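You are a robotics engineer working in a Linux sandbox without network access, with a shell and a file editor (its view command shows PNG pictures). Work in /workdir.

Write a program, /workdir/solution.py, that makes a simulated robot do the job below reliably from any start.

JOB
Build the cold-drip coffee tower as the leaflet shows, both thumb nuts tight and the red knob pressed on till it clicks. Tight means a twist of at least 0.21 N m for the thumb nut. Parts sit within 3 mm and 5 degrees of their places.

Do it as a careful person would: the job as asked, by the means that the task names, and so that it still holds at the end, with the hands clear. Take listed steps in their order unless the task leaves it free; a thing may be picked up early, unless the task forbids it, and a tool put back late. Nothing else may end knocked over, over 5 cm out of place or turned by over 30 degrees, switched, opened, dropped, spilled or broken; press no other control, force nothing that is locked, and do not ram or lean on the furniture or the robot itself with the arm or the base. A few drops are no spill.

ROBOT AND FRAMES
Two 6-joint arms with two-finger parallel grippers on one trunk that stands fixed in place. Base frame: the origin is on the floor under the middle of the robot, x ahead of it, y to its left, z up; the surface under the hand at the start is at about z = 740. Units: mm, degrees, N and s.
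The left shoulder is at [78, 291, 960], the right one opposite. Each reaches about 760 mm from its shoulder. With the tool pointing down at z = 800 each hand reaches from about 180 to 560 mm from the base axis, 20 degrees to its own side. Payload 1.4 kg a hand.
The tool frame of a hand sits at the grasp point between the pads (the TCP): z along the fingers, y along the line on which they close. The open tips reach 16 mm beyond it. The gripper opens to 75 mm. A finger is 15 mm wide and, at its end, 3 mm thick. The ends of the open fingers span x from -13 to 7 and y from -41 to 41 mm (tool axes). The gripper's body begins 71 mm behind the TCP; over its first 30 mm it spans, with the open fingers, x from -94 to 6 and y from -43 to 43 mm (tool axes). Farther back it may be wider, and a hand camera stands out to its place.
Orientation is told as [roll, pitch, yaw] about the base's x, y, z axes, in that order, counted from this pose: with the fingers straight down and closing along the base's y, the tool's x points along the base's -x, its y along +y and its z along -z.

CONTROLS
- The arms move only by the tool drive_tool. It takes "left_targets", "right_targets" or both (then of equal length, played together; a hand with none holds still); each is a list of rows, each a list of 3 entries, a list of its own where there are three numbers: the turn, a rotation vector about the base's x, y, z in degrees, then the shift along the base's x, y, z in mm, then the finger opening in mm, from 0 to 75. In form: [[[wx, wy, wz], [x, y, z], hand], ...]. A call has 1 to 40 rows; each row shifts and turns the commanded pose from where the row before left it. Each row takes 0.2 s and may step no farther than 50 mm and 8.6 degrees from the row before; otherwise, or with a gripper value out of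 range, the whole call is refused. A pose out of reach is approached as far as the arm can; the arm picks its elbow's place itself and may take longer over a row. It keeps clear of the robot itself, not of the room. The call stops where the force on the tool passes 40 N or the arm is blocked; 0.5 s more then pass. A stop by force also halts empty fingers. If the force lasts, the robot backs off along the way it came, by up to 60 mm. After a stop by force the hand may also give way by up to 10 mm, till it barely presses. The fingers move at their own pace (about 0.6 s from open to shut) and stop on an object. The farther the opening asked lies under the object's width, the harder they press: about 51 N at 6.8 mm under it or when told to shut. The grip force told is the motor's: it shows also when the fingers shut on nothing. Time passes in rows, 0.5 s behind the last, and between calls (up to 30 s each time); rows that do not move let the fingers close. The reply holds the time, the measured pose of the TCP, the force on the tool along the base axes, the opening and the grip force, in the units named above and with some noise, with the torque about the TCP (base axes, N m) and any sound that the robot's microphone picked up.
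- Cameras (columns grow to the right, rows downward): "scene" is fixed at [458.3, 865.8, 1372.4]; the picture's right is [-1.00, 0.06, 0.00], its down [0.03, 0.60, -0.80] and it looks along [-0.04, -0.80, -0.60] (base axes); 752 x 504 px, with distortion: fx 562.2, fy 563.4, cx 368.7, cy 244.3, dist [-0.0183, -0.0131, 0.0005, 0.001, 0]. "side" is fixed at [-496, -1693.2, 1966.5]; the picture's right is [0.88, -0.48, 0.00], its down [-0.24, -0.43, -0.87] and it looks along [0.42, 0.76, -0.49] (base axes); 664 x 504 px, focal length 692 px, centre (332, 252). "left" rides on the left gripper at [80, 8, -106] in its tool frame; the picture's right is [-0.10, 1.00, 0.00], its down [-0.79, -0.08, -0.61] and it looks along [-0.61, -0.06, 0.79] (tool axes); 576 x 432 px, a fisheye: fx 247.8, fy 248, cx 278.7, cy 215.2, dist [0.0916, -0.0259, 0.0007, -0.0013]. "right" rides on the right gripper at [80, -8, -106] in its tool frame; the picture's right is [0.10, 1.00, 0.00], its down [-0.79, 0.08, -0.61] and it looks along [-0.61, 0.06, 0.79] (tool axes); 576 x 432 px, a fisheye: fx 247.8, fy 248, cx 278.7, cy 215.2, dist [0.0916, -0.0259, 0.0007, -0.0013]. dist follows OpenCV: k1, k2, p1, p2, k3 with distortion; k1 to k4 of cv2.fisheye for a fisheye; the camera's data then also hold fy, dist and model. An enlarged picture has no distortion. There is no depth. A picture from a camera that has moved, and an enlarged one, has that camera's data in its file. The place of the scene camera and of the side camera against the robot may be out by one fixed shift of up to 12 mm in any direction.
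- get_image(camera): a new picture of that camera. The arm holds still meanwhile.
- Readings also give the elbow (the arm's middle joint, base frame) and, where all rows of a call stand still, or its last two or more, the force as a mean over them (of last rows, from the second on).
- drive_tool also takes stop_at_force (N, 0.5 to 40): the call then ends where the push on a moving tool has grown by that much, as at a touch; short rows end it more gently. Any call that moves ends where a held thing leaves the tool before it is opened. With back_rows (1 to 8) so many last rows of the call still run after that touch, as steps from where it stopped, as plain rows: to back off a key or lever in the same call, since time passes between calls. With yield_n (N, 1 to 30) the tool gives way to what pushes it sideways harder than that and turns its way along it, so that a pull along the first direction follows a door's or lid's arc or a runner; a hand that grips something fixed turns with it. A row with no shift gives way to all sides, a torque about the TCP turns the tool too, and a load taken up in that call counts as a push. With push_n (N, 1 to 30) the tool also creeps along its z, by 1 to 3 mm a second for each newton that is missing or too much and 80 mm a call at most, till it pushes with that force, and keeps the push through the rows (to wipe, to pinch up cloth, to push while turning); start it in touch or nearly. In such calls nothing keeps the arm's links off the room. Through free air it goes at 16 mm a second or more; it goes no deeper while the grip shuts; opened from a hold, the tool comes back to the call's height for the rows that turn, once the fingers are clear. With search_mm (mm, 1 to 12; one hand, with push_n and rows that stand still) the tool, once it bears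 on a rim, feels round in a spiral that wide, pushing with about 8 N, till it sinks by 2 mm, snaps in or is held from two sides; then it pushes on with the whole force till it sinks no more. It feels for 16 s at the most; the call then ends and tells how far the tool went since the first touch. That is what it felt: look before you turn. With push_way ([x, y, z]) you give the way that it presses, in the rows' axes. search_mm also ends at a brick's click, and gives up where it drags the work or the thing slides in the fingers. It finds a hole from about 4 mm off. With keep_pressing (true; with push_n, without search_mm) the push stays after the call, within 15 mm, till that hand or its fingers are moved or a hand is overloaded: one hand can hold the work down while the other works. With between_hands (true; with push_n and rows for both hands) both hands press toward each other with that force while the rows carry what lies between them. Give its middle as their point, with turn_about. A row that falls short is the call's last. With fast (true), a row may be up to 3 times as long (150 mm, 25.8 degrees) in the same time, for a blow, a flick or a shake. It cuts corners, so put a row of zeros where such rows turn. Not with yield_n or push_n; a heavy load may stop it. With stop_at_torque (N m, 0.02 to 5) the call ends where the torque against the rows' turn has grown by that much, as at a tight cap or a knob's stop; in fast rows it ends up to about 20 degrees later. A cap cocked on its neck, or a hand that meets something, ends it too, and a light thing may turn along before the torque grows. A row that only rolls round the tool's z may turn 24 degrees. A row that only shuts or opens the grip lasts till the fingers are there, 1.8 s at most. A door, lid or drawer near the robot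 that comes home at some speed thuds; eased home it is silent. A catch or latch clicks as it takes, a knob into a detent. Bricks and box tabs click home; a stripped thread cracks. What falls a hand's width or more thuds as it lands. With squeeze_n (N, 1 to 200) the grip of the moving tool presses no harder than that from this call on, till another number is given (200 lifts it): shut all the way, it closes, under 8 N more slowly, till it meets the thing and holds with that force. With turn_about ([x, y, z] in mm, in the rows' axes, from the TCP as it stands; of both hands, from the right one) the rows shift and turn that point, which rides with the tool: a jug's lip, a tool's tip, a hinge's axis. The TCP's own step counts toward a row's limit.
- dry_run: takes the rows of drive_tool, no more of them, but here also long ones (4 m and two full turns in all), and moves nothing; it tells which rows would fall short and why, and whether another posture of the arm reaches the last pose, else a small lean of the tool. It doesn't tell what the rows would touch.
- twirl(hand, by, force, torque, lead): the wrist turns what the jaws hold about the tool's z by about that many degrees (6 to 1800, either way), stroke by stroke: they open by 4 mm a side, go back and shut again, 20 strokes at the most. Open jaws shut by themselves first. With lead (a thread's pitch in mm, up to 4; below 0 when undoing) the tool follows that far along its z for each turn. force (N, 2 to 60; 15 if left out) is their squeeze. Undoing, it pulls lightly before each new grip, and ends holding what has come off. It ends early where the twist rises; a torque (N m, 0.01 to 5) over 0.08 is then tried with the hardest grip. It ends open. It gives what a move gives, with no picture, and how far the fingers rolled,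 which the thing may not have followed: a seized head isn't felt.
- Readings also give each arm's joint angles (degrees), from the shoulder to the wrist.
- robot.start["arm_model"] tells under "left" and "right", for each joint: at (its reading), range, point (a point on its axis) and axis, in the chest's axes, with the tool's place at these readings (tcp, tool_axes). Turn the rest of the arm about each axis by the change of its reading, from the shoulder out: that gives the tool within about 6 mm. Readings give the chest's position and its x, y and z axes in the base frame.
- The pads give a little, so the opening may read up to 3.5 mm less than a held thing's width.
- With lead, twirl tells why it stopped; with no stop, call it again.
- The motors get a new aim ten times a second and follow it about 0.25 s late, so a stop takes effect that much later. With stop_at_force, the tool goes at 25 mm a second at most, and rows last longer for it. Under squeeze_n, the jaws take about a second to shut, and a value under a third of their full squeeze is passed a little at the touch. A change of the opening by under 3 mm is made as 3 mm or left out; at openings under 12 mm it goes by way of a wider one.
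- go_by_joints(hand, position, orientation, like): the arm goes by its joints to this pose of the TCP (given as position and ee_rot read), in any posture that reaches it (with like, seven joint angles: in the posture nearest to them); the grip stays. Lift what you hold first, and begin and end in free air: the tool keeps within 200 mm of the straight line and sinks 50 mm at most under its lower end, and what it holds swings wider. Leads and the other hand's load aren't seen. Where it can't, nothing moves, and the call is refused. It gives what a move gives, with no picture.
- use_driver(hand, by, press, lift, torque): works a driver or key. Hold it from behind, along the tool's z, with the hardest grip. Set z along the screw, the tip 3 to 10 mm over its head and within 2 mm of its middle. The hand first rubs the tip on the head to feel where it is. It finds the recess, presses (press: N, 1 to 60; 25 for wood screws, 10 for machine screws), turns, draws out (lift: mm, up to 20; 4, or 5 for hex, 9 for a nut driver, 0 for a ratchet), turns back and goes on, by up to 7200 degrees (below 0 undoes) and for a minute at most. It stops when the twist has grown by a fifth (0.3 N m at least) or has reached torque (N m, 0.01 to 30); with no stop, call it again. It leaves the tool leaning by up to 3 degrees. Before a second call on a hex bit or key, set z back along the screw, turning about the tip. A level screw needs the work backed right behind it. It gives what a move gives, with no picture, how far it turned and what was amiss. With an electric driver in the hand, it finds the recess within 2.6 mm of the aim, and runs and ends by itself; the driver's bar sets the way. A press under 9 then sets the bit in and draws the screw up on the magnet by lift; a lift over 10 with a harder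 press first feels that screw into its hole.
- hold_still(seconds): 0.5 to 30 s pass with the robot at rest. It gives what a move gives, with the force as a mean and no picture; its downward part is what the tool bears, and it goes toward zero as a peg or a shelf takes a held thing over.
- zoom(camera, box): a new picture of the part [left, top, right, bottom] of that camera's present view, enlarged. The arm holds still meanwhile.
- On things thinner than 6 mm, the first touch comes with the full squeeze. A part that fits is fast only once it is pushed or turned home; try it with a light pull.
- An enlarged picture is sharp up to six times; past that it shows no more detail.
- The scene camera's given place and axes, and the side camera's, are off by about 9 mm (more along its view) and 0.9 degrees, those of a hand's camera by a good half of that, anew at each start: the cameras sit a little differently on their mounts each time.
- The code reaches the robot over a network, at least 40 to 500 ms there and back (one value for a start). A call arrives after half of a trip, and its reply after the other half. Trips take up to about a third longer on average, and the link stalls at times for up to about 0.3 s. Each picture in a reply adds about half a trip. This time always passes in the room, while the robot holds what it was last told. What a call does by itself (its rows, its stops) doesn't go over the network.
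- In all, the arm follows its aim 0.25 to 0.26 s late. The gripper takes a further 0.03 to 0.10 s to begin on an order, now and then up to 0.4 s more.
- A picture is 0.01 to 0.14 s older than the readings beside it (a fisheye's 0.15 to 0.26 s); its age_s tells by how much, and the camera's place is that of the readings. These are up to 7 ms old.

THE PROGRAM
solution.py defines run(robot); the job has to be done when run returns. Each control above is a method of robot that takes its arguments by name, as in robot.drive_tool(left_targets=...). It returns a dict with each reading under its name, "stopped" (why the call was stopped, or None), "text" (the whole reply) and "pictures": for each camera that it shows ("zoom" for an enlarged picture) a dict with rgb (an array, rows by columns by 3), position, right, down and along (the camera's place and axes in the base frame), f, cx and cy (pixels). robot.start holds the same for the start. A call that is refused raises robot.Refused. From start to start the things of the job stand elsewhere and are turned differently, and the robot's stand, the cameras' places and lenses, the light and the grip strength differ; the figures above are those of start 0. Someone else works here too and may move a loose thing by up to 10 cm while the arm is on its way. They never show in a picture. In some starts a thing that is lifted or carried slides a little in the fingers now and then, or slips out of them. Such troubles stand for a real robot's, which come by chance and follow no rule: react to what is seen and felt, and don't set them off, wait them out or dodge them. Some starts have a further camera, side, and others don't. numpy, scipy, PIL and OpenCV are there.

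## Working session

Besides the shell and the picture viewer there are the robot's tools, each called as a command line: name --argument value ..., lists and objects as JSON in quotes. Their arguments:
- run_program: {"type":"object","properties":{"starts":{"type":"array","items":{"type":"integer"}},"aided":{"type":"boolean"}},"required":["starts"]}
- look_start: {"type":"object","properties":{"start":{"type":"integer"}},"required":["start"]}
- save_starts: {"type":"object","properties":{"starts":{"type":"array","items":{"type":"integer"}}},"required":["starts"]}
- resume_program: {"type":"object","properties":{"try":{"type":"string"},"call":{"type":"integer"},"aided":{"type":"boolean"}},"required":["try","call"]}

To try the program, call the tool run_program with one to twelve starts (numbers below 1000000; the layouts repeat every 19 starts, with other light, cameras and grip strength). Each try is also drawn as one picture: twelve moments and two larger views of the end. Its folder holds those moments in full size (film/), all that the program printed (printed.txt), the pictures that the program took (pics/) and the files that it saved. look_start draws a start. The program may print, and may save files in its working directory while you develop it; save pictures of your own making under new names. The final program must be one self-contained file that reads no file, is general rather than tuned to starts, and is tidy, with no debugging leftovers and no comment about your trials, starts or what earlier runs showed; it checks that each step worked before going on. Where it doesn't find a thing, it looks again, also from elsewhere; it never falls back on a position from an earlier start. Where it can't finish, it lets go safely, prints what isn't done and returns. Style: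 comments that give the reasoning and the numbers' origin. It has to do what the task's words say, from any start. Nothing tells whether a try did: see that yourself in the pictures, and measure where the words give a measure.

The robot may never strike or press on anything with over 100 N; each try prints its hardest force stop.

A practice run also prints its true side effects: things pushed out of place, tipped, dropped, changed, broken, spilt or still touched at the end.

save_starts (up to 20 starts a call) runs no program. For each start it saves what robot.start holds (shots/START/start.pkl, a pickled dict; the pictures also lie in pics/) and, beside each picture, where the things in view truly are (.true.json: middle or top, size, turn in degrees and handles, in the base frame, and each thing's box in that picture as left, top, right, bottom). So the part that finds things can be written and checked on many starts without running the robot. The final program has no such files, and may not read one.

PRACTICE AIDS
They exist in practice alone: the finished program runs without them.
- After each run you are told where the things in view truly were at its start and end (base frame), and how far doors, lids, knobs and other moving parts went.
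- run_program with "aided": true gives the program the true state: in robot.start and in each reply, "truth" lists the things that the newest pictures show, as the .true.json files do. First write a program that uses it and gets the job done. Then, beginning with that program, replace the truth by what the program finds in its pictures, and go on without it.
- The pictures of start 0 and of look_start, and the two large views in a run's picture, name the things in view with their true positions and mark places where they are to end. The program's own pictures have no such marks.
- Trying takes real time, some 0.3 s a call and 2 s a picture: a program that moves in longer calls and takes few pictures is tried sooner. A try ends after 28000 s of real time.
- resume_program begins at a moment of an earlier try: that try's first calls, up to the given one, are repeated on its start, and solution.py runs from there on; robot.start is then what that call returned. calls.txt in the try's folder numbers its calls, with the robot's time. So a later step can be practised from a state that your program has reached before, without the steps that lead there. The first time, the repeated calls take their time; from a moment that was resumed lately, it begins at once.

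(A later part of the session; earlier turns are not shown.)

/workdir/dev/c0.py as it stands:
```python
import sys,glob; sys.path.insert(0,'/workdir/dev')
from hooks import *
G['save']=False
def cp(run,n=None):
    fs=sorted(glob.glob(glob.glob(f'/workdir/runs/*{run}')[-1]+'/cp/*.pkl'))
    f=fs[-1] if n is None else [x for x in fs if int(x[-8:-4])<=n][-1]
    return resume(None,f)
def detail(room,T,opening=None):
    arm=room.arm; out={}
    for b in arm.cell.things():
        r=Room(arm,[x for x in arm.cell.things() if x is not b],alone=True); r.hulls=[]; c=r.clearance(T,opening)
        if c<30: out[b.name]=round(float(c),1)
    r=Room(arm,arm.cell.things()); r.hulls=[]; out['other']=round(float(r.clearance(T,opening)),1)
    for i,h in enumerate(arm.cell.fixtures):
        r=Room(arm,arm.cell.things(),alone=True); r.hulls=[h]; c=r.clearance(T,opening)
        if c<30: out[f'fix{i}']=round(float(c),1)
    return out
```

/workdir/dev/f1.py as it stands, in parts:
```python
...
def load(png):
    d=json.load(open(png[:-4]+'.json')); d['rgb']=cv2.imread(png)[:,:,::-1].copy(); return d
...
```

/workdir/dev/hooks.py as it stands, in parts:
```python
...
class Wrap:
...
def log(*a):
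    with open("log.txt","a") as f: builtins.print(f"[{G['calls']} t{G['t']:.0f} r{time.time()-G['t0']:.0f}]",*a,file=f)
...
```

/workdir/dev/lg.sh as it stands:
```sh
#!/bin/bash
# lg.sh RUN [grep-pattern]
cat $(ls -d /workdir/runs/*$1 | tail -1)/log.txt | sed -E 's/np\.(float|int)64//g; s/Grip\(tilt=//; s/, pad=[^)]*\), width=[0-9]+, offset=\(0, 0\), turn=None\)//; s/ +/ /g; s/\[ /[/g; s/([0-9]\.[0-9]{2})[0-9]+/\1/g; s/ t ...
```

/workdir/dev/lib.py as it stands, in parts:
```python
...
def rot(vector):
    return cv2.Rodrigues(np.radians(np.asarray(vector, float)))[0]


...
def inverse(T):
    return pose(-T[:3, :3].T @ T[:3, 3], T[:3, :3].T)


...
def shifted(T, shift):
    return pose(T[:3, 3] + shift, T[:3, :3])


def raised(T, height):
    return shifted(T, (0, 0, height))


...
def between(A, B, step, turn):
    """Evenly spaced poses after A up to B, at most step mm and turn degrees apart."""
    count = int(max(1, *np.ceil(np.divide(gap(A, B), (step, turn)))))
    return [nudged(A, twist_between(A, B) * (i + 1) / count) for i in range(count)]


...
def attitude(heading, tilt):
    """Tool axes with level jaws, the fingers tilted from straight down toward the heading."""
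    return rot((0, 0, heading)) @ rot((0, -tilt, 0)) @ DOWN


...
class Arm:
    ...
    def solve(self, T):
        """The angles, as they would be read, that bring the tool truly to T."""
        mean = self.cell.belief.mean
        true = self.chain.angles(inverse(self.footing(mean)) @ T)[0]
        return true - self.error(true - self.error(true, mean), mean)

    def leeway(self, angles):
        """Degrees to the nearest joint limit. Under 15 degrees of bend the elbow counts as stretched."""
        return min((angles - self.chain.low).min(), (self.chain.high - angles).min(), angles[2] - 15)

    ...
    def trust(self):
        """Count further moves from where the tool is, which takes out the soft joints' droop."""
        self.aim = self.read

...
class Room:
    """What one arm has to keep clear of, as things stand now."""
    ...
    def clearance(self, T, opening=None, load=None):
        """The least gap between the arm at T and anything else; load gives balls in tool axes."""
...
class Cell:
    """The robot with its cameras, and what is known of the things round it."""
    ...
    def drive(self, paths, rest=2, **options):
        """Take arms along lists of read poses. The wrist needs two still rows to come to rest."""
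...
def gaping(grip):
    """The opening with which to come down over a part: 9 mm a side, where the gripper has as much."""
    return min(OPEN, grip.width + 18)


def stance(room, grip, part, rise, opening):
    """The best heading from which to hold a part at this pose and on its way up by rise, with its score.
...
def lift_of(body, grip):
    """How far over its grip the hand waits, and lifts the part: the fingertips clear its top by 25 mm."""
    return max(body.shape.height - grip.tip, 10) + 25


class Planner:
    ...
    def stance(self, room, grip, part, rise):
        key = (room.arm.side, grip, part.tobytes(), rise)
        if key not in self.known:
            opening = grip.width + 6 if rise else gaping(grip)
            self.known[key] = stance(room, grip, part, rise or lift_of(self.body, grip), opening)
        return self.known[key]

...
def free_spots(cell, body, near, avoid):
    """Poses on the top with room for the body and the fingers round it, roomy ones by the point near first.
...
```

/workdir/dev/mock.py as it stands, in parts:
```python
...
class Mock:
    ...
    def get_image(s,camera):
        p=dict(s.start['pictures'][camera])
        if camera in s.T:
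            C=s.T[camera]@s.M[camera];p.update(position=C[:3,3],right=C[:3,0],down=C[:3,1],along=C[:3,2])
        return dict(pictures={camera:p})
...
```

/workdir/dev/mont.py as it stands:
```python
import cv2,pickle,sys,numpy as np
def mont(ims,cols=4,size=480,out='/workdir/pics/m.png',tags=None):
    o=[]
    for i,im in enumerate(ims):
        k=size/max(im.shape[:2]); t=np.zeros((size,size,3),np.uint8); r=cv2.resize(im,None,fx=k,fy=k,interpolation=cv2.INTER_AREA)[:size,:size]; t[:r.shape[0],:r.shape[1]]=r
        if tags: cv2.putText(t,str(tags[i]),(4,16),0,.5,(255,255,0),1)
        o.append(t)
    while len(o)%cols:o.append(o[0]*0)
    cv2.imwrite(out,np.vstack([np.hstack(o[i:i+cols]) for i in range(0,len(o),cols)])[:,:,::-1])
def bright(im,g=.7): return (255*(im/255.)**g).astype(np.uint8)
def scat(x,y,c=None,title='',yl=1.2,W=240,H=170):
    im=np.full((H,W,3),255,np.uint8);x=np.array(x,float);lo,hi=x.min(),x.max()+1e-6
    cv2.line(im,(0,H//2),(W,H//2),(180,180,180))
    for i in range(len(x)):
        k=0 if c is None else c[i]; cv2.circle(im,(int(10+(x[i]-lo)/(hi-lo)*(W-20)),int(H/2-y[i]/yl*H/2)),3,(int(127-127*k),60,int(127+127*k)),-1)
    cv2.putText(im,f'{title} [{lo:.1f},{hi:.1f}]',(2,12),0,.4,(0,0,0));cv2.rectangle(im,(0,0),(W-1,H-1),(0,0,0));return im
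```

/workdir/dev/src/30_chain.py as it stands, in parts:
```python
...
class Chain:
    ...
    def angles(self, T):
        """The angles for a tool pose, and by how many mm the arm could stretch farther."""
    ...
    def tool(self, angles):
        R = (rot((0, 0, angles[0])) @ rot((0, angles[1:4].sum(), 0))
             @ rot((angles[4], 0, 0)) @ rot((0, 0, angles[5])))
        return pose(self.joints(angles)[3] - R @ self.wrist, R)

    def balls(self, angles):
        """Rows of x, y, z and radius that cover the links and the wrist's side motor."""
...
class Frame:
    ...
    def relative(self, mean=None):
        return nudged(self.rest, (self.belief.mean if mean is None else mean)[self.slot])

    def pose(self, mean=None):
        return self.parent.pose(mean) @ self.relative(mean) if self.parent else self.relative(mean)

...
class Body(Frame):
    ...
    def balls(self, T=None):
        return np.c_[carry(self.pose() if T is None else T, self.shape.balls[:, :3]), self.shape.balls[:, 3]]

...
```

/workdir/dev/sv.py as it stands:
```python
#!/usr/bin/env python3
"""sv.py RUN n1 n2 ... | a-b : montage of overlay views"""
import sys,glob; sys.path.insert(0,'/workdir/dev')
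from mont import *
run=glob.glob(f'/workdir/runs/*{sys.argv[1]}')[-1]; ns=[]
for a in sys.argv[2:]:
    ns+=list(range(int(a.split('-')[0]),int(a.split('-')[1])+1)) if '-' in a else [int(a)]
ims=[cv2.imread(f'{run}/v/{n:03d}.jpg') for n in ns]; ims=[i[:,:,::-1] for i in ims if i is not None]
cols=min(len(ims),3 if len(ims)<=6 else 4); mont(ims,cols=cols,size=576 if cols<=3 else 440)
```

```bash
cd /workdir; cat > /tmp/a.py <<'E'
import sys; sys.path.insert(0,'/workdir/dev')
from c0 import *
for run in ('028_start20','028_start25'):
    cell,tag,_=cp(run)
    arm=cell.arms[1]; print(arm.angles, arm.chain.low, arm.chain.high, arm.pose()[:3,3], 'leeway',arm.leeway(arm.angles))
    room=Room(arm); load=arm.held.balls(arm.held.relative())
    print('here',room.clearance(arm.pose(),load=load),detail(room,arm.pose()))
    for h in (20,40,90,160):
        for way in (np.array([0,0,1]),-arm.pose()[:3,2]):
            a=arm.solve(shifted(arm.pose(),way*h)); print(h,a,round(arm.leeway(a),1),round(room.clearance(arm.tool(a),load=load),1),detail(room,arm.tool(a)))
    body,grip=arm.held,arm.grip
    r2=Room(arm,[body],alone=True)
    for goal in free_spots(cell, body, (420, arm.sign * 120), ()):
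        heading = stance(r2, grip, goal, lift_of(body, grip), gaping(grip))[1]
        if heading is not None: break
    T=raised(pose(goal[:3,3],rot((0,0,heading))),lift_of(body,grip))@inverse(body.relative())
    print('goal',goal[:3,3],heading,arm.solve(T),room.clearance(T,load=load),detail(room,T))
    print(cell.arms[0].pose()[:3,3])
E
python3 /tmp/a.py
```

```text
[ 52.14  22.13 108.68  26.15  -7.73 -14.67] [-148.    -88.    -11.76  -74.24  -88.   -118.01] [173.   118.   161.24 101.76  88.   117.99] [277.75 -23.81 793.42] leeway 52.55157572199674
here 25.15565607389442 {'base': 29.7, 'other': 36.3}
20 [ 52.09  19.24 107.16  30.59  -7.75 -14.71] 54.1 37.4 {'other': 56.3}
20 [ 51.65  18.32 108.81  29.91  -7.88 -15.14] 52.4 35.8 {'other': 55.2}
40 [ 52.05  16.66 105.29  35.07  -7.76 -14.75] 55.9 39.4 {'other': 60.0}
40 [ 51.14  14.7  108.57  33.87  -8.04 -15.63] 52.7 36.0 {'other': 60.0}
90 [ 51.94  11.62  99.17  46.31  -7.79 -14.86] 55.4 44.0 {'other': 60.0}
90 [ 49.78   6.61 106.42  44.36  -8.45 -16.93] 54.8 43.7 {'other': 60.0}
160 [ 51.78   8.02  87.16  62.03  -7.84 -15.01] 39.7 59.7 {'other': 60.0}
160 [ 47.66  -1.8   99.76  59.83  -9.08 -19.  ] 41.9 60.0 {'other': 60.0}
goal [500. -20. 740.] 15 [33.67 53.63 53.11 50.29  5.87 24.44] 15.138437771321218 {'base': 15.1, 'other': 39.6}
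[ 264.52  391.77 1029.03]
[ 58.38  22.4  108.07  42.96  -4.98 -32.18] [-148.    -88.01  -11.76  -74.23  -88.   -117.99] [173.   117.99 161.24 101.77  88.   118.01] [236.75 -63.32 794.18] leeway 53.162815935797425
here 11.212134972821787 {'base': 15.6, 'other': 37.8, 'fix0': 11.2}
20 [ 58.31  19.57 106.48  47.43  -4.98 -32.25] 54.3 11.2 {'base': 15.6, 'other': 57.8, 'fix0': 11.2}
20 [ 58.16  19.39 106.76  47.34  -4.99 -32.41] 54.4 11.4 {'base': 15.4, 'other': 57.7, 'fix0': 11.4}
40 [ 58.24  17.05 104.53  51.92  -4.98 -32.32] 49.8 15.6 {'base': 15.6, 'other': 60.0, 'fix0': 21.0}
40 [ 57.93  16.67 105.09  51.77  -5.   -32.64] 50.0 15.2 {'base': 15.2, 'other': 60.0, 'fix0': 20.9}
90 [ 58.06  12.16  98.22  63.2   -4.99 -32.5 ] 38.6 15.8 {'base': 15.8, 'other': 60.0}
90 [ 57.35  11.22  99.45  62.96  -5.02 -33.22] 38.8 14.9 {'base': 14.9, 'other': 60.0}
160 [ 57.82   8.8   85.93  78.96  -5.   -32.75] 22.8 47.6 {'other': 60.0}
160 [ 56.53   7.02  88.09  78.66  -5.05 -34.04] 23.1 47.9 {'other': 60.0}
goal [ 400. -140.  740.] 60 [ 28.9   35.84  86.37  51.45  -4.02 -32.29] 15.30869975866035 {'base': 15.3, 'other': 39.7}
[ 275.5   405.2  1033.48]
```

```bash
cd /workdir; W=220 dev/lg.sh 028_start0 | grep -v " v [0-9]" | grep -E "SLIP|TROUBLE|found|plan|closed|STALE|SOUND|STOPPED|DONE|relocate|lowered|inspect" | head -70
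```

```text
[41 r93] relocate carafe [264.67 22.76] [500. -40.] 0.0 25.98 right (25, tip=60, (75), (30))
[53 r116] closed 54.0 [-0.64 -0.7 -0.38 0.31 -1.37 -0.35]
[61 r132] STOPPED drive_tool stopped in row 5 (right hand): the force on the tool changed by as much as was asked; the commanded pose now lies on the row's line, as far along as the tool got
[64 r138] relocate lid [343.44 -96.33] [400. -220.] 0.0 23.80 right (32, tip=8.5, (45), (15))
[75 r150] closed 54.0 [-0.79 -0.19 0.99 0.22 -0.88 -0.2 ]
[84 r162] STOPPED drive_tool stopped in row 5 (right hand): the force on the tool changed by as much as was asked; the commanded pose now lies on the row's line, as far along as the tool got
[107 r190] DONE base truth [([285.0, -14.0, 852.0], -87.0, 0)] base [([285.0, -14.0, 852.0], -87.0, 0)]
[107 r190] plan long 2 18.4 left (68, tip=73, (0), (-90))
[117 r201] closed 16.3 [-0.24 0.16 -1.09 -0.11 -0.69 -0.12]
[118 r203] STOPPED drive_tool stopped in row 6 (left hand): the held thing left the tool; the commanded pose is now the measured one
[118 r203] SLIP long 2 [574.87 324.78 798.93] 0.0 truth [([570.0, 311.0, 800.0], -68.0, 0), ([589.0, 265.0, 800.0], -67.0, 0)] base [([285.0, -14.0, 852.0], -87.0, 0)]
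[118 r203] TROUBLE long 2 the long slipped out of the fingers truth [([570.0, 311.0, 800.0], -68.0, 0), ([589.0, 265.0, 800.0], -67.0, 0)] base [([285.0, -14.0, 852.0], -87.0, 0)]
[153 r258] TROUBLE long 2 the long is not to be found truth [([570.0, 311.0, 800.0], -68.0, 0), ([589.0, 265.0, 800.0], -67.0, 0)] base [([285.0, -14.0, 852.0], -87.0, 0)]
[155 r261] found long 2 [585.72 331.62 740. ] truth [([570.0, 311.0, 800.0], -68.0, 0), ([589.0, 265.0, 800.0], -67.0, 0)] base [([285.0, -14.0, 852.0], -87.0, 0)]
[155 r261] plan long 2 18.4 left (68, tip=73, (0), (-90))
[168 r273] closed 16.3 [0.46 0.4 0.09 -0.12 -0.6 -0.17]
[173 r287] inspect [9.7 7.1 19.16] lean 3.3 yaw 6.2
[177 r292] inspect [2.37 5.65 0.79] lean 4.5 yaw 4.8
[181 r296] inspect [2.76 7.11 0.15] lean 4.1 yaw 4.5
[185 r301] inspect [-11.21 5.69 2.31] lean 4.5 yaw 4.4
[193 r310] inspect [1.83 13.83 -10.74] lean 13.3 yaw 4.5
[194 r315] STOPPED drive_tool stopped in row 22 (left hand): the force on the tool changed by as much as was asked; the commanded pose now lies on the row's line, as far along as the tool got
[194 r315] lowered [19.22 1.98 106.49] [0.7, 0.1, 0.2]
[195 r316] STOPPED drive_tool stopped in row 4 (left hand): the force on the tool changed by as much as was asked; the commanded pose now lies on the row's line, as far along as the tool got
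[195 r316] lowered [23.3 -1.38 107.41] [0.7, 0.5, -0.8]
[196 r318] STOPPED drive_tool stopped in row 4 (left hand): the force on the tool changed by as much as was asked; the commanded pose now lies on the row's line, as far along as the tool got
[196 r318] lowered [28. -5.53 108.47] [-0.2, 0.5, -0.5]
[197 r320] STOPPED drive_tool stopped in row 4 (left hand): the force on the tool changed by as much as was asked; the commanded pose now lies on the row's line, as far along as the tool got
[197 r320] lowered [31.13 -8.41 109.76] [0.3, -0.1, 0.4]
[197 r320] TROUBLE fitting the long sticks on its way down
[202 r329] inspect [-1.54 -0.2 14.57] lean 0.6 yaw 0.5
[202 r329] TROUBLE fitting the long is not as it should be in the fingers
[203 r330] TROUBLE long 2 the long is not as it should be in the fingers truth [([570.0, 311.0, 800.0], -68.0, 0), ([282.0, 71.0, 1053.0], -163.0, 28)] base [([285.0, -14.0, 852.0], -87.0, 0)]
[214 r341] SOUND heard thud
[244 r384] TROUBLE long 2 the long is not to be found truth [([570.0, 311.0, 800.0], -68.0, 0), ([454.0, 70.0, 748.0], -122.0, 90)] base [([285.0, -14.0, 852.0], -87.0, 0)]
[273 r427] TROUBLE long 2 the long is not to be found truth [([570.0, 311.0, 800.0], -68.0, 0), ([454.0, 70.0, 748.0], -122.0, 90)] base [([285.0, -14.0, 852.0], -87.0, 0)]
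[302 r469] TROUBLE long 2 the long is not to be found truth [([570.0, 311.0, 800.0], -68.0, 0), ([454.0, 70.0, 748.0], -122.0, 90)] base [([285.0, -14.0, 852.0], -87.0, 0)]
```

```bash
cd /workdir; W=200 dev/lg.sh 028_start21 | grep -v " v [0-9]" | grep -E "SLIP|TROUBLE|found|plan|STALE|SOUND|STOPPED|check" | cut -c1-200| head -60; W=200 dev/lg.sh 028_start21 | grep -B32 -A3 "not on its rod" | head -50
```

```text
[56 r146] plan long 2 17.6 left (68, tip=73, (0), (-90))
[87 r203] STOPPED drive_tool stopped in row 4 (left hand): the force on the tool changed by as much as was asked; the commanded pose now lies on the row's line, as far along as the tool got
[90 r207] check True [-0.18 -0.57 0.08 0.04 -0.01 0. ] [1. 1.26 1.15 0.66 0.55 1. ]
[90 r207] plan long 1 17.6 left (68, tip=73, (15), (-60))
[121 r280] check True [1.03 -1.83 -1.89 -0.26 -0.17 0.01] [0.64 0.85 1.1 0.51 0.38 1. ]
[141 r309] plan carafe 14.0 right (25, tip=60, (45), (15))
[193 r390] STOPPED drive_tool stopped in row 4 (right hand): the force on the tool changed by as much as was asked; the commanded pose now lies on the row's line, as far along as the tool got
[194 r392] STOPPED drive_tool stopped in row 3 (right hand): the force on the tool changed by as much as was asked; the commanded pose now lies on the row's line, as far along as the tool got
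[199 r399] check True [0.61 -0.83 0.7 0.16 -0.29 0.03] [0.14 0.13 0.1 0.11 0.13 1. ]
[199 r399] plan shelf 1 15.2 left (25, tip=2.5, pad=(1.5, 0, 12), width=56, offset=(0, 0), turn=0), (-90.15), (-81.80))
[227 r447] STOPPED drive_tool stopped in row 4 (left hand): the force on the tool changed by as much as was asked; the commanded pose now lies on the row's line, as far along as the tool got
[231 r453] check True [-0.49 0.05 0.39 0.21 -0.12 0.32] [0.11 0.08 0.1 0.15 0.09 0.07]
[231 r453] plan cup 19.3 right (35, tip=44, (15), (90))
[261 r504] STOPPED drive_tool stopped in row 3 (right hand): the force on the tool changed by as much as was asked; the commanded pose now lies on the row's line, as far along as the tool got
[262 r506] STOPPED drive_tool stopped in row 4 (right hand): the force on the tool changed by as much as was asked; the commanded pose now lies on the row's line, as far along as the tool got
[263 r508] STOPPED drive_tool stopped in row 3 (right hand): the force on the tool changed by as much as was asked; the commanded pose now lies on the row's line, as far along as the tool got
[267 r513] check True [1.74 -0.04 0.6 -0.24 -0.04 -0.02] [0.23 0.16 0.1 0.14 0.13 1. ]
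[267 r513] plan mesh 20.9 right (24, tip=19, (0), (30))
[294 r550] STOPPED drive_tool stopped in row 4 (right hand): the force on the tool changed by as much as was asked; the commanded pose now lies on the row's line, as far along as the tool got
[295 r553] STOPPED drive_tool stopped in row 4 (right hand): the force on the tool changed by as much as was asked; the commanded pose now lies on the row's line, as far along as the tool got
[300 r560] check True [0.69 -0.88 -0.2 -0.23 0.07 0. ] [0.11 0.12 0.08 0.18 0.17 1. ]
[300 r561] plan short 2 21.7 left (45, tip=45, (0), (-45))
[335 r622] STOPPED drive_tool stopped in row 4 (left hand): the force on the tool changed by as much as was asked; the commanded pose now lies on the row's line, as far along as the tool got
[340 r630] check True [0.09 0. 1.38 -0.33 0.07 0.07] [0.12 0.11 0.15 0.11 0.12 0.98]
[340 r630] plan short 1 20.9 left (45, tip=45, (-15), (-60))
[393 r711] check True [-0.3 0.09 0.86 -0.07 -0.12 0.06] [0.15 0.09 0.15 0.1 0.13 1. ]
[393 r711] plan disc 15.3 right (35, tip=8.5, (-75), (60))
[426 r769] check True [-0.51 -0.67 0.04 -0.41 0.09 0. ] [0.11 0.1 0.09 0.18 0.17 1. ]
[444 r795] STOPPED drive_tool stopped in row 4 (left hand): the force on the tool changed by as much as was asked; the commanded pose now lies on the row's line, as far along as the tool got
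[447 r798] plan shelf 2 19.9 left (25, tip=2.5, pad=(1.5, 0, 12), width=56, offset=(0, 0), turn=0), (-59.89), (-81.85))
[493 r862] STOPPED drive_tool stopped in row 5 (left hand): the force on the tool changed by as much as was asked; the commanded pose now lies on the row's line, as far along as the tool got
[495 r866] STOPPED drive_tool stopped in row 4 (left hand): the force on the tool changed by as much as was asked; the commanded pose now lies on the row's line, as far along as the tool got
[500 r872] check True [-0.46 0.12 0.97 -0.03 0.14 -0.02] [0.12 0.12 0.1 0.14 0.08 0.11]
[500 r873] plan collar 17.7 right (40, tip=8.5, (0), (60))
[528 r919] STOPPED drive_tool stopped in row 4 (right hand): the force on the tool changed by as much as was asked; the commanded pose now lies on the row's line, as far along as the tool got
[529 r921] STOPPED drive_tool stopped in row 4 (right hand): the force on the tool changed by as much as was asked; the commanded pose now lies on the row's line, as far along as the tool got
[534 r931] check True [0.75 0.08 0.14 -0.34 -0.08 -0. ] [0.15 0.12 0.09 0.15 0.14 1. ]
[534 r931] plan nut 1 11.4 left (0, tip=4.5, (-120), (60))
[706 r1388] check True [0.14 0.3 0.09 -0.2 0.24 -0. ] [0.13 0.1 0.11 0.31 0.28 1. ]
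[715 r1402] STOPPED drive_tool stopped in row 6 (left hand): the held thing left the tool; the commanded pose is now the measured one
[715 r1402] TROUBLE nut 2 the left arm was stopped on its way: stopped in row 6 (left hand): the held thing left the tool; the commanded pose is now the measured one truth [([287.0, 58.0, 959.0], 29.0
[715 r1402] SLIP nut 2 [605.31 220.23 834.99] 0.0 truth [([287.0, 58.0, 959.0], 29.0, 0)] base [([285.0, -4.0, 852.0], -92.0, 0)]
[715 r1402] TROUBLE nut 2 the nut slipped out of the fingers truth [([287.0, 58.0, 959.0], 29.0, 0)] base [([285.0, -4.0, 852.0], -92.0, 0)]
[716 r1403] found nut 2 [643.76 244.09 739.99] truth [([287.0, 58.0, 959.0], 29.0, 0)] base [([285.0, -4.0, 852.0], -92.0, 0)]
[729 r1417] STOPPED drive_tool stopped in row 6 (left hand): the held thing left the tool; the commanded pose is now the measured one
[729 r1417] SLIP nut 2 [643.68 242.22 769.96] 0.0 truth [([287.0, 58.0, 959.0], 29.0, 0)] base [([285.0, -4.0, 852.0], -92.0, 0)]
[729 r1417] TROUBLE nut 2 the nut slipped out of the fingers truth [([287.0, 58.0, 959.0], 29.0, 0)] base [([285.0, -4.0, 852.0], -92.0, 0)]
[730 r1418] found nut 2 [647.87 244.09 739.99] truth [([287.0, 58.0, 959.0], 29.0, 0)] base [([285.0, -4.0, 852.0], -92.0, 0)]
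[749 r1443] plan nut 2 11.9 right (0, tip=4.5, (75), (-75))
[784 r1502] STOPPED drive_tool stopped in row 5 (right hand): the held thing left the tool; the commanded pose is now the measured one
[805 r1549] STOPPED drive_tool stopped in row 3 (right hand): the held thing left the tool; the commanded pose is now the measured one
[806 r1551] TROUBLE fitting the nut is not on its rod
[807 r1551] TROUBLE nut 2 the nut is not on its rod truth [([287.0, 58.0, 959.0], 29.0, 0)] base [([285.0, -4.0, 852.0], -92.0, 0)]
[835 r1590] TROUBLE nut 2 the nut is not to be found truth [([287.0, 58.0, 959.0], 29.0, 0)] base [([285.0, -4.0, 852.0], -92.0, 0)]
[863 r1628] TROUBLE nut 2 the nut is not to be found truth [([287.0, 58.0, 959.0], 29.0, 0)] base [([285.0, -4.0, 852.0], -92.0, 0)]
[775 r1485] v 246 R base ok q0.88 s0.6 n161 d[0. -0.1 -0.2] [0. -0. 0.1]
[775 r1485] v 246 R nut 2 ok q0.59 s0.6 n119 d[0.1 -0. 0.1] [-0. -0.3 -0. ]
[775 r1485] inspect [1.4 0.9 -4. ] lean 2.5 yaw 16.5
[779 r1493] sweep 150 0 [1.68 1.98 0.79] -0.01 37.8
[780 r1494] v 247 L base ok q0.84 s0.7 n779 d[0. -0.2 0.2] [-0. 0. -0.]
[780 r1494] v 247 L nut 2 BAD q0.36 s1.4 n22 d[0.1 -0.1 0.6] [0.1 -0. 0. ]
[781 r1495] v 248 R base ok q0.70 s2.0 n363 d[1.4 2.5 -0.2] [0.2 -0. 0.1]
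[781 r1495] v 248 R nut 2 BAD q0.48 s2.0 n170 d[-0.2 -0.1 -0.8] [0.1 -0.1 0. ]
[781 r1495] nut at [-62. 0. 219.28] 0 88.27
[784 r1502] STOPPED drive_tool stopped in row 5 (right hand): the held thing left the tool; the commanded pose is now the measured one
[784 r1502] sweep 0 150 [-2.5 -1.8 -0.4] 0.0 15.8
[787 r1508] sweep 150 0 [-0.28 0.1 -0.32] 0.03 37.6
[788 r1509] v 249 L base ok q0.84 s0.4 n784 d[0.1 0.3 -0.1] [0. -0. -0.]
[788 r1509] v 249 L nut 2 BAD q0.44 s1.1 n27 d[0. 0. 0.6] [0.1 -0. 0. ]
[789 r1510] v 250 R base ok q0.71 s1.0 n364 d[-0. 0.3 -0.4] [0.1 0.1 -0.1]
[789 r1510] v 250 R nut 2 BAD q0.47 s3.3 n174 d[0.3 0.3 1.3] [-0.1 0.2 -0. ]
[789 r1510] nut at [-62. 0. 218.77] 150 88.26
[792 r1521] sweep 0 150 [0.64 0.36 0.79] 0.04 26.8
[794 r1525] sweep 150 0 [1.6 1.83 0.52] 0.0 37.8
[795 r1526] v 251 L base ok q0.84 s0.2 n778 d[-0. 0. 0.] [0. -0. 0.]
[795 r1526] v 251 L nut 2 BAD q0.43 s1.7 n21 d[-0. 0.1 0.9] [-0. -0.1 -0. ]
[796 r1527] v 252 R base ok q0.67 s0.7 n363 d[-0.2 0.7 -0.5] [0.1 0.1 0. ]
[796 r1527] v 252 R nut 2 BAD q0.48 s0.9 n174 d[0.1 0. 0.4] [0. 0. -0.]
[796 r1527] nut at [-62. 0. 218.25] 300 88.29
[799 r1539] sweep 0 150 [1.5 -0.83 2.83] 0.04 26.8
[801 r1544] sweep 150 0 [1.48 1.57 0.66] -0.02 37.8
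[802 r1545] v 253 L base ok q0.84 s0.3 n774 d[0. 0.1 0. ] [0. -0. 0.]
[802 r1545] v 253 L nut 2 ok q0.67 s2.8 n17 d[0. 0.1 1.5] [0. -0.1 0. ]
[803 r1546] v 254 R base ok q0.70 s0.6 n357 d[-0.6 0.6 -0.6] [0.1 0.1 -0. ]
[803 r1546] v 254 R nut 2 ok q0.51 s0.4 n174 d[0. 0.1 0.1] [-0. 0. -0.]
[803 r1546] nut at [-62.02 0.04 219.12] 450 88.32
[805 r1549] STOPPED drive_tool stopped in row 3 (right hand): the held thing left the tool; the commanded pose is now the measured one
[806 r1551] TROUBLE fitting the nut is not on its rod
[807 r1551] TROUBLE nut 2 the nut is not on its rod truth [([287.0, 58.0, 959.0], 29.0, 0)] base [([285.0, -4.0, 852.0], -92.0, 0)]
[807 r1551] CP nut 2
[835 r1590] TROUBLE nut 2 the nut is not to be found truth [([287.0, 58.0, 959.0], 29.0, 0)] base [([285.0, -4.0, 852.0], -92.0, 0)]
[835 r1590] CP nut 2
```

```bash
cd /workdir; python3 dev/sv.py 028_start21 243 244 246 248 250 252 253 254; ls runs/028_start21/ runs/028_start21/film; W=200 dev/lg.sh 028_start21 | awk -F'[][ ]' '$2>=749 && $2<=776' | cut -c1-130
```

```text
runs/028_start21/:
calls.txt
cp
film
film.png
log.txt
pics
printed.txt
solution.py
v

runs/028_start21/film:
00_0s.png
01_71s.png
02_111s.png
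03_190s.png
04_268s.png
05_423s.png
06_587s.png
07_852s.png
08_1003s.png
09_1240s.png
10_1450s.png
11_1736s.png
[749 r1442] v 238 L nut 2 ok q0.78 s1.4 n191 d[-0.6 -0.7 -2.2] [-0.2 0.3 0. ]
[749 r1443] plan nut 2 11.9 right (0, tip=4.5, (75), (-75))
[753 r1450] v 239 R nut 2 ok q0.83 s1.4 n174 d[1.7 -3.7 -2. ] [-0.4 -0.2 0.2]
[755 r1452] v 240 R nut 2 ok q0.83 s1.2 n174 d[0.4 -0.7 -1. ] [-0.2 -0.1 0. ]
[758 r1454] take miss [-0.27 -0.63 -6.93]
[759 r1455] take miss [-2.04 -0.04 -2.14]
[760 r1456] take miss [0.13 0.99 -0.55]
[761 r1457] closed 26.8 [-1. 0.13 0.54 0.33 -0.61 -0.12]
[762 r1459] stroke 75 -75
[765 r1472] v 241 L base ok q0.83 s1.9 n767 d[2.7 -3.4 0.3] [-0.2 -0.3 -0. ]
[765 r1472] v 241 L nut 2 ok q0.77 s2.5 n52 d[-1.4 -0.3 -3.5] [-0.4 5.2 0. ]
[766 r1473] v 242 R base ok q0.93 s1.0 n152 d[-0. 0.1 -0.7] [0.1 0. -0.3]
[766 r1474] v 242 R nut 2 ok q0.62 s1.3 n120 d[0.9 -0.1 0.3] [0. -0.1 -0. ]
[766 r1474] inspect [0.23 0.25 13.69] lean 4.9 yaw 17.4
[769 r1477] v 243 L base ok q0.85 s0.4 n781 d[-0.1 -0. 0. ] [0. -0. 0.]
[769 r1477] v 243 L nut 2 ok q0.64 s0.7 n51 d[-0.3 0.3 0. ] [-0. 0.3 -0. ]
[770 r1478] v 244 R base ok q0.87 s2.2 n179 d[-1.4 -1.2 -0.7] [0.1 0.1 -0.2]
[770 r1478] v 244 R nut 2 ok q0.56 s1.2 n121 d[0.4 -0. 0.2] [-0. -0.4 -0. ]
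[770 r1478] inspect [-0.99 0.19 3.84] lean 0.4 yaw 16.6
[771 r1479] centre [-1.36 -0.51 3.43]
[772 r1480] centre [0.22 0.07 1.56]
[773 r1481] down [-0.03 0.57 -4.63] [-0.8, 0.1, -1.2]
[774 r1483] v 245 L base ok q0.86 s0.5 n767 d[-0.1 0.1 0.1] [-0. -0. -0.]
[774 r1483] v 245 L nut 2 ok q0.67 s0.9 n51 d[-0.3 0.3 0.4] [0. -0.4 0. ]
[775 r1485] v 246 R base ok q0.88 s0.6 n161 d[0. -0.1 -0.2] [0. -0. 0.1]
[775 r1485] v 246 R nut 2 ok q0.59 s0.6 n119 d[0.1 -0. 0.1] [-0. -0.3 -0. ]
[775 r1485] inspect [1.4 0.9 -4. ] lean 2.5 yaw 16.5
```

View /workdir/pics/m.png

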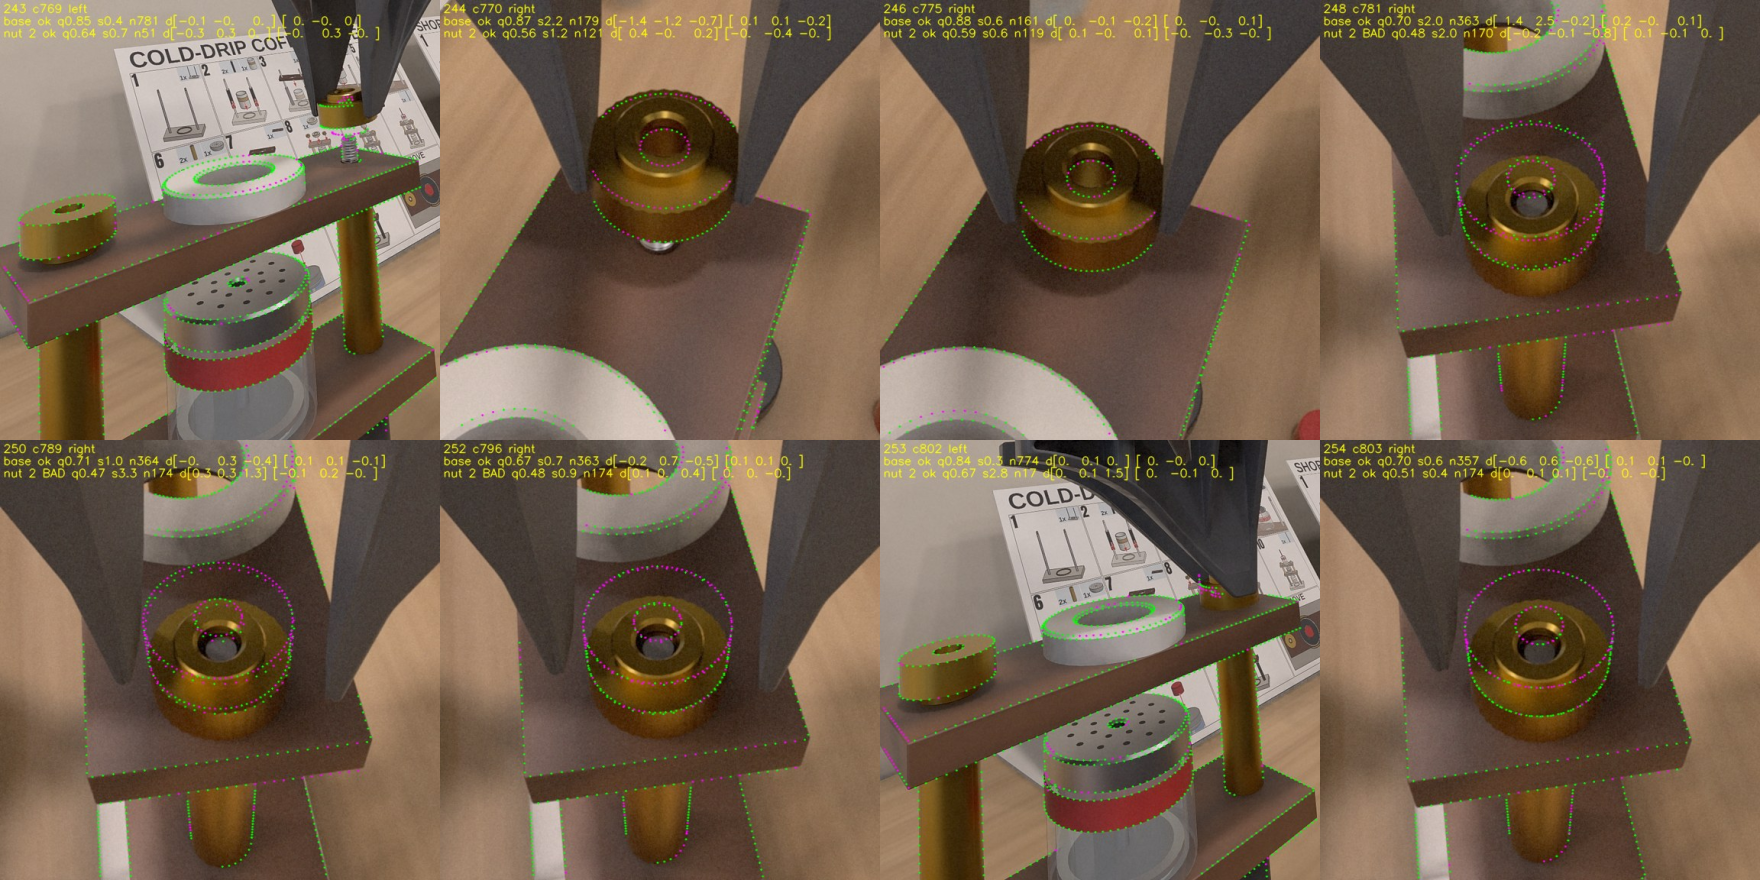

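```bash
cd /workdir; for s in 0 21 23 24; do echo == $s; W=200 dev/lg.sh 028_start$s | grep -E "STALE|found|TROUBLE|SLIP" | cut -c1-150 | awk '{k=$3 $4 $5 $6; if(k!=p)print; p=k}' | head -8; done; for s in 23 24; do echo == $s;  W=200 dev/lg.sh 028_start$s | grep -E "check|twist|SOUND|relocate" | cut -c1-100; done
```

```text
== 0
[118 r203] SLIP long 2 [574.87 324.78 798.93] 0.0 truth [([570.0, 311.0, 800.0], -68.0, 0), ([589.0, 265.0, 800.0], -67.0, 0)] base [([285.0, -14.0, 8
[118 r203] TROUBLE long 2 the long slipped out of the fingers truth [([570.0, 311.0, 800.0], -68.0, 0), ([589.0, 265.0, 800.0], -67.0, 0)] base [([285
[155 r261] found long 2 [585.72 331.62 740. ] truth [([570.0, 311.0, 800.0], -68.0, 0), ([589.0, 265.0, 800.0], -67.0, 0)] base [([285.0, -14.0, 852.0
[197 r320] TROUBLE fitting the long sticks on its way down
[203 r330] TROUBLE long 2 the long is not as it should be in the fingers truth [([570.0, 311.0, 800.0], -68.0, 0), ([282.0, 71.0, 1053.0], -163.0, 28)
== 21
[715 r1402] TROUBLE nut 2 the left arm was stopped on its way: stopped in row 6 (left hand): the held thing left the tool; the commanded pose is now t
[715 r1402] SLIP nut 2 [605.31 220.23 834.99] 0.0 truth [([287.0, 58.0, 959.0], 29.0, 0)] base [([285.0, -4.0, 852.0], -92.0, 0)]
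[715 r1402] TROUBLE nut 2 the nut slipped out of the fingers truth [([287.0, 58.0, 959.0], 29.0, 0)] base [([285.0, -4.0, 852.0], -92.0, 0)]
[716 r1403] found nut 2 [643.76 244.09 739.99] truth [([287.0, 58.0, 959.0], 29.0, 0)] base [([285.0, -4.0, 852.0], -92.0, 0)]
[729 r1417] SLIP nut 2 [643.68 242.22 769.96] 0.0 truth [([287.0, 58.0, 959.0], 29.0, 0)] base [([285.0, -4.0, 852.0], -92.0, 0)]
[729 r1417] TROUBLE nut 2 the nut slipped out of the fingers truth [([287.0, 58.0, 959.0], 29.0, 0)] base [([285.0, -4.0, 852.0], -92.0, 0)]
[730 r1418] found nut 2 [647.87 244.09 739.99] truth [([287.0, 58.0, 959.0], 29.0, 0)] base [([285.0, -4.0, 852.0], -92.0, 0)]
[806 r1551] TROUBLE fitting the nut is not on its rod
== 23
== 24
[59 r143] found base [271.96 5.56 740.01] truth [([271.0, 5.0, 852.0], 93.0, 0)] base [([271.0, 5.0, 852.0], 93.0, 0)]
[71 r164] TROUBLE fitting the left arm was stopped on its way: stopped in row 15 (left hand): the held thing left the tool; the commanded pose is now 
[73 r167] SLIP long 2 [270.39 67.51 979.01] 0.0 truth [([496.0, 446.0, 800.0], -90.0, 0), ([451.0, 229.0, 790.0], -147.0, 0)] base [([273.0, 5.0, 852.
[73 r167] TROUBLE fitting the long slipped out of the fingers
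[74 r168] TROUBLE long 2 the long slipped out of the fingers truth [([496.0, 446.0, 800.0], -90.0, 0), ([451.0, 229.0, 790.0], -147.0, 0)] base [([273
[89 r190] found long 2 [453.43 229.52 740. ] truth [([496.0, 446.0, 800.0], -90.0, 0), ([451.0, 229.0, 790.0], -147.0, 0)] base [([273.0, 5.0, 852.0],
[306 r516] found mesh [506.13 -61.37 740. ] truth [([504.0, -61.0, 754.0], -83.0, 0)] base [([273.0, 5.0, 852.0], 94.0, 0)]
[306 r516] TROUBLE mesh the mesh has been moved truth [([504.0, -61.0, 754.0], -83.0, 0)] base [([273.0, 5.0, 852.0], 94.0, 0)]
== 23
[41 r112] relocate lid [315.34 -106.62] [420. -120.] 0.0 23.76 right (20, tip=8.5, (45), (30))
[59 r147] relocate shelf 1 [381.37 158.15] [380. 200.] 90.0 13.72 left (20, tip=2.5, pad=(1.5, 0, 12
[126 r249] check True [-0.23 -0.93 0.38 0.07 0.34 -0.01] [0.94 1.28 1.14 0.67 0.53 1. ]
[164 r313] check True [0.13 -0.16 -0.51 0.27 0.12 0. ] [1.1 0.93 1.05 0.5 0.59 1. ]
[206 r376] check True [0.6 0.4 0.65 0.02 -0.32 -0.06] [0.15 0.13 0.11 0.11 0.13 1. ]
[237 r425] check True [-0.56 0.1 0.35 0.27 0.05 0.41] [0.11 0.07 0.1 0.14 0.09 0.07]
[271 r479] check True [1.12 0.49 0.49 -0.27 -0.07 -0.02] [0.2 0.16 0.11 0.15 0.15 1. ]
[299 r520] check True [1.12 -0.13 -0.14 -0.24 0.08 0.01] [0.11 0.1 0.08 0.18 0.18 1. ]
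[330 r572] check True [0.5 0.22 0.83 -0.32 0.16 -0.03] [0.12 0.13 0.15 0.12 0.12 0.99]
[365 r625] check True [-0.71 -0.61 0.97 -0.19 -0.01 0.01] [0.14 0.1 0.15 0.1 0.13 1. ]
[397 r676] check True [0.4 -0.73 -0.09 -0.16 -0.11 0. ] [0.12 0.11 0.08 0.15 0.15 1. ]
[430 r727] check True [0.28 0.21 0.76 -0.14 0.21 0.15] [0.11 0.12 0.1 0.14 0.08 0.11]
[506 r831] check True [-0.68 -0.31 0.11 -0.29 -0.07 -0.01] [0.12 0.13 0.09 0.15 0.14 1. ]
[665 r1240] twist 0.31 212.48
[668 r1242] check True [0.06 -0.33 0.22 -0.18 0.2 -0. ] [0.13 0.11 0.12 0.34 0.33 1. ]
[668 r1246] relocate nut 2 [247.73 327.35] [420. 0.] 0.0 16.85 left (0, tip=4.5, (75), (-105))
[869 r1708] twist 0.32 212.80
[872 r1710] check True [-0.5 -0.57 0.12 -0.11 0.05 -0. ] [0.13 0.12 0.11 0.33 0.35 1. ]
[904 r1759] check True [0.55 -0.11 0.09 0.3 0.11 0. ] [0.2 0.19 0.11 0.14 0.14 1. ]
[964 r1838] check True [0.55 -0.24 0.01 -0.3 -0.18 0.08] [0.21 0.17 0.19 0.14 0.17 1. ]
[1053 r1970] check True [0.45 -0.41 -0.12 0.04 0.1 0. ] [0.11 0.11 0.1 0.16 0.15 1. ]
[1092 r2036] SOUND heard snap
[1097 r2044] check True [0.14 -0.47 0.87 0.26 0.04 -0.01] [0.13 0.13 0.18 0.34 0.33 1. ]
== 24
[71 r164] SOUND heard thud
[131 r255] check False [0. 0. 0. 0. 0. 0.] [1.5 1.5 2. 3. 3. 1. ]
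[163 r314] check True [-0.28 -0.86 0.6 0.08 -0.1 -0. ] [1.09 1.06 1.15 0.57 0.57 1. ]
[208 r382] check True [-0.9 -0.18 0.83 0.08 0.22 0.02] [0.13 0.12 0.1 0.1 0.11 1. ]
[239 r432] check True [-0.02 0.2 0.58 0.26 0.08 0.45] [0.12 0.08 0.11 0.14 0.09 0.07]
[302 r509] check True [-0.38 0.21 0.29 -0.13 -0.15 0.01] [0.19 0.17 0.09 0.15 0.15 1. ]
[341 r565] check True [0.33 -0.29 0.05 -0.57 0.05 0.01] [0.11 0.1 0.1 0.24 0.25 1. ]
[378 r623] check True [0.24 0.14 1.28 -0.22 0.12 0.13] [0.12 0.11 0.14 0.11 0.11 0.97]
[409 r675] check True [-0.54 0.26 1.27 -0.09 0.06 0.11] [0.12 0.1 0.14 0.1 0.12 1. ]
[445 r732] check True [2.23 -1.18 0.49 -0.32 0.02 0. ] [0.61 0.68 0.48 0.24 0.23 1. ]
[445 r733] relocate shelf 2 [222.61 376.47] [440. 0.] 119.99 7.59 left (-22, tip=2.5, pad=(1.5, 0, 1
[457 r746] relocate shelf 2 [221.84 377.26] [440. 0.] 119.99 7.58 left (-22, tip=2.5, pad=(1.5, 0, 1
[534 r847] check True [0.57 -0.14 1.26 -0.1 0.15 0.04] [0.12 0.12 0.1 0.14 0.08 0.11]
[534 r850] relocate collar [241.48 -203.63] [420. -20.] 0.0 19.96 right (-22, tip=8.5, (30), (-60))
[585 r924] check True [0.08 -0.4 0.26 0. -0.03 -0. ] [0.16 0.1 0.12 0.18 0.18 1. ]
[738 r1299] twist 0.35 213.16
[741 r1301] check True [0.56 -0.31 -0.05 0.04 0.2 -0. ] [0.13 0.1 0.12 0.32 0.29 1. ]
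[741 r1304] relocate nut 2 [587.67 174.45] [420. -20.] 0.0 17.76 left (20, tip=4.5, (-15), (-60))
[954 r1771] twist 0.29 213.49
[957 r1773] check True [0.08 -0.46 0.25 0.08 0.47 -0.01] [0.12 0.1 0.1 0.31 0.29 1. ]
[1076 r1906] check True [0. -0.56 0.14 0.12 0.09 0. ] [0.2 0.17 0.09 0.12 0.12 1. ]
[1150 r1998] check True [-0.45 -0.76 -0.24 -0.21 -0.21 -0. ] [0.17 0.14 0.19 0.12 0.14 1. ]
[1150 r2000] relocate lid [238.64 235.63] [440. 0.] 0.0 20.11 left (-22, tip=8.5, (-15), (60))
[1234 r2129] check True [-0.16 -0.78 -0.02 -0.37 0.1 0. ] [0.11 0.1 0.09 0.15 0.15 1. ]
[1354 r2292] SOUND heard snap
[1359 r2300] check True [0.53 -0.05 0.86 0.22 0.39 -0. ] [0.13 0.12 0.12 0.32 0.32 1. ]
```

```bash
cd /workdir; python3 - <<'E'
import pickle,glob,sys
sys.path.insert(0,'/workdir/dev')
import numpy as np
# follow the truth over a run: when did things jump while not held?
for s in (0,21,23,24):
    prev=None; print('start',s)
    for f in sorted(glob.glob(f'runs/028_start{s}/v/*.pkl')):
        d=pickle.load(open(f,'rb')); t=d['truth']
        if not t: continue
        cur={}
        for x in t: cur.setdefault(x['name'],[]).append(np.array(x['centre'],float))
        if prev:
            for n in cur:
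                if n in prev and len(cur[n])==len(prev[n]):
                    for c in cur[n]:
                        p=min(prev[n],key=lambda p:np.linalg.norm(p-c))
                        if np.linalg.norm(p-c)>8 and abs(p[2]-c[2])<3 and c[2]<860: print('  ',f[-7:-4],n,p,c,{k:v[0][:3,3].round() for k,v in d['arms'].items()})
        prev={**(prev or {}),**cur}
E
```

```text
start 0
   047 dripper base [381.  41. 852.] [285. -14. 852.] {'left': array([275.,  84., 937.]), 'right': array([288., -94., 939.])}
start 21
   039 dripper base [395.  35. 852.] [280.  -7. 852.] {'left': array([277.,  83., 941.]), 'right': array([290., -92., 936.])}
   058 dripper base [280.  -7. 852.] [273. -11. 852.] {'left': array([ 287.,  -70., 1064.]), 'right': array([ 202., -140., 1098.])}
   058 long spacer [277.  55. 808.] [282. -72. 808.] {'left': array([ 287.,  -70., 1064.]), 'right': array([ 202., -140., 1098.])}
   058 long spacer [277.  55. 808.] [265.  50. 808.] {'left': array([ 287.,  -70., 1064.]), 'right': array([ 202., -140., 1098.])}
start 23
   047 dripper base [358.   4. 852.] [293.  -4. 852.] {'left': array([275.,  85., 935.]), 'right': array([276., -84., 936.])}
   066 long spacer [286.  58. 808.] [301. -66. 808.] {'left': array([ 303.,  -69., 1063.]), 'right': array([ 256., -136., 1040.])}
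start 24
   039 dripper base [289.  97. 852.] [271.   5. 852.] {'left': array([273.,  82., 936.]), 'right': array([273., -78., 938.])}
   073 long spacer [268.  67. 808.] [277. -57. 808.] {'left': array([ 218.,  -13., 1038.]), 'right': array([ 279.,  -57., 1061.])}
   124 mesh filter [ 502. -146.  754.] [504. -61. 754.] {'left': array([275.,   7., 946.]), 'right': array([ 500., -149.,  813.])}
```

```bash
cd /workdir
cat > /tmp/a.py <<'E'
import sys; sys.path.insert(0,'/workdir/dev')
from c0 import *
cell,tag,_=cp('028_start23',41)
L,R=cell.arms
for p in ((400,0,1080),(450,0,1000),(480,0,900)):
  for h in (90,75,60):
    for roll in (90,-90):
        A=pose(p,attitude(-h,90)); B=pose(p,attitude(180-h,90)@rot((0,0,roll)))
        a,b=L.chain.angles(A)[0],R.chain.angles(B)[0]
        print(p,h,roll,a.round(),round(L.leeway(a)),b.round(),round(R.leeway(b)))
E
python3 /tmp/a.py; grep -n "dry_run" -r dev/*.py | head -5
```

```text
(400, 0, 1080) 90 90 [-21.   8. 104. -23.  69.   0.] 19 [ 19.  21.  99. -30. -71.  90.] 17
(400, 0, 1080) 90 -90 [-21.   8. 104. -23.  69.   0.] 19 [ 24.   5. 119. -35. -66. -90.] 22
(400, 0, 1080) 75 90 [-25.   0. 113. -23.  50.   0.] 38 [ 20.  30.  86. -26. -85.  90.] 3
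(400, 0, 1080) 75 -90 [-25.   0. 113. -23.  50.   0.] 38 [ 21.  13. 110. -33. -84. -90.] 4
(400, 0, 1080) 60 90 [-31.  -6. 119. -23.  29.   0.] 43 [ 21.  78.   0. 192. -81. -90.] -91
(400, 0, 1080) 60 -90 [-31.  -6. 119. -23.  29.   0.] 43 [ 19.  54.  45. 172. -79.  90.] -70
(450, 0, 1000) 90 90 [-19.  26. 101. -37.  71.   0.] 17 [ 17.  40.  91. -40. -73.  90.] 15
(450, 0, 1000) 90 -90 [-19.  26. 101. -37.  71.   0.] 17 [ 21.  27. 114. -51. -69. -90.] 19
(450, 0, 1000) 75 90 [-22.  20. 111. -41.  53.   0.] 34 [ 18.  47.  76. -33. -87.  90.] 1
(450, 0, 1000) 75 -90 [-22.  20. 111. -41.  53.   0.] 34 [ 18.  33. 104. -46. -87. -90.] 1
(450, 0, 1000) 60 90 [-27.  14. 119. -43.  33.   0.] 31 [ 19.  86.   0. 184. -79. -90.] -82
(450, 0, 1000) 60 -90 [-27.  14. 119. -43.  33.   0.] 31 [ 17.  77.  16. 176. -77.  90.] -74
(480, 0, 900) 90 90 [-18.  46.  96. -52.  72.   0.] 16 [ 16.  60.  81. -50. -74.  90.] 14
(480, 0, 900) 90 -90 [-18.  46.  96. -52.  72.   0.] 16 [ 20.  50. 106. -66. -70. -90.] 8
(480, 0, 900) 75 90 [-20.  41. 107. -58.  55.   0.] 16 [ 17.  67.  64. -41. -88.  90.] 0
(480, 0, 900) 75 -90 [-20.  41. 107. -58.  55.   0.] 16 [ 17.  54.  94. -58. -88. -90.] 0
(480, 0, 900) 60 90 [-25.  38. 115. -63.  35.   0.] 11 [ 18.  95.   0. 175. -78. -90.] -73
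(480, 0, 900) 60 -90 [-25.  38. 115. -63.  35.   0.] 11 [ 16.  96.   0. 174. -76.  90.] -72
```

```bash
cd /workdir; cat > solution.py <<'E'
import sys; sys.path.insert(0,'/workdir/dev')
from hooks import *
def run(robot):
    robot=Wrap(robot); cell=Cell(robot); L,R=cell.arms
    cell.drive({a:between(a.aim,pose((300,a.sign*200,1100),attitude(0,30)),30,6) for a in cell.arms})
    p=np.array((400,0,1080.))
    A=pose(p+(0,50,0),attitude(-90,90)); B=pose(p-(0,50,0),attitude(90,90)@rot((0,0,-90)))
    for a,T in ((L,A),(R,B)):
        a.trust(); cell.drive({a:[a.chain.tool(q) for q in np.linspace(a.angles,a.chain.angles(T)[0],30)]})
    for wl,wr in ((27,46),(27,27),(23,42),(54,75),(8,26),(75,75)):
        L.opening,R.opening=wl,wr
        r=cell.drive({L:[A],R:[B]},rest=4); log(wl,wr,L.read[:3,3],R.read[:3,3],L.width,R.width)
        r=robot.dry_run(left_targets=[[[0,0,0],[0,0,0],wl]]*40,right_targets=[[[0,0,0],[0,3,0],wr]]*40)
        log(r['text'][:900])
    robot.get_image(camera='scene')
E
```

```text
(no output)
```

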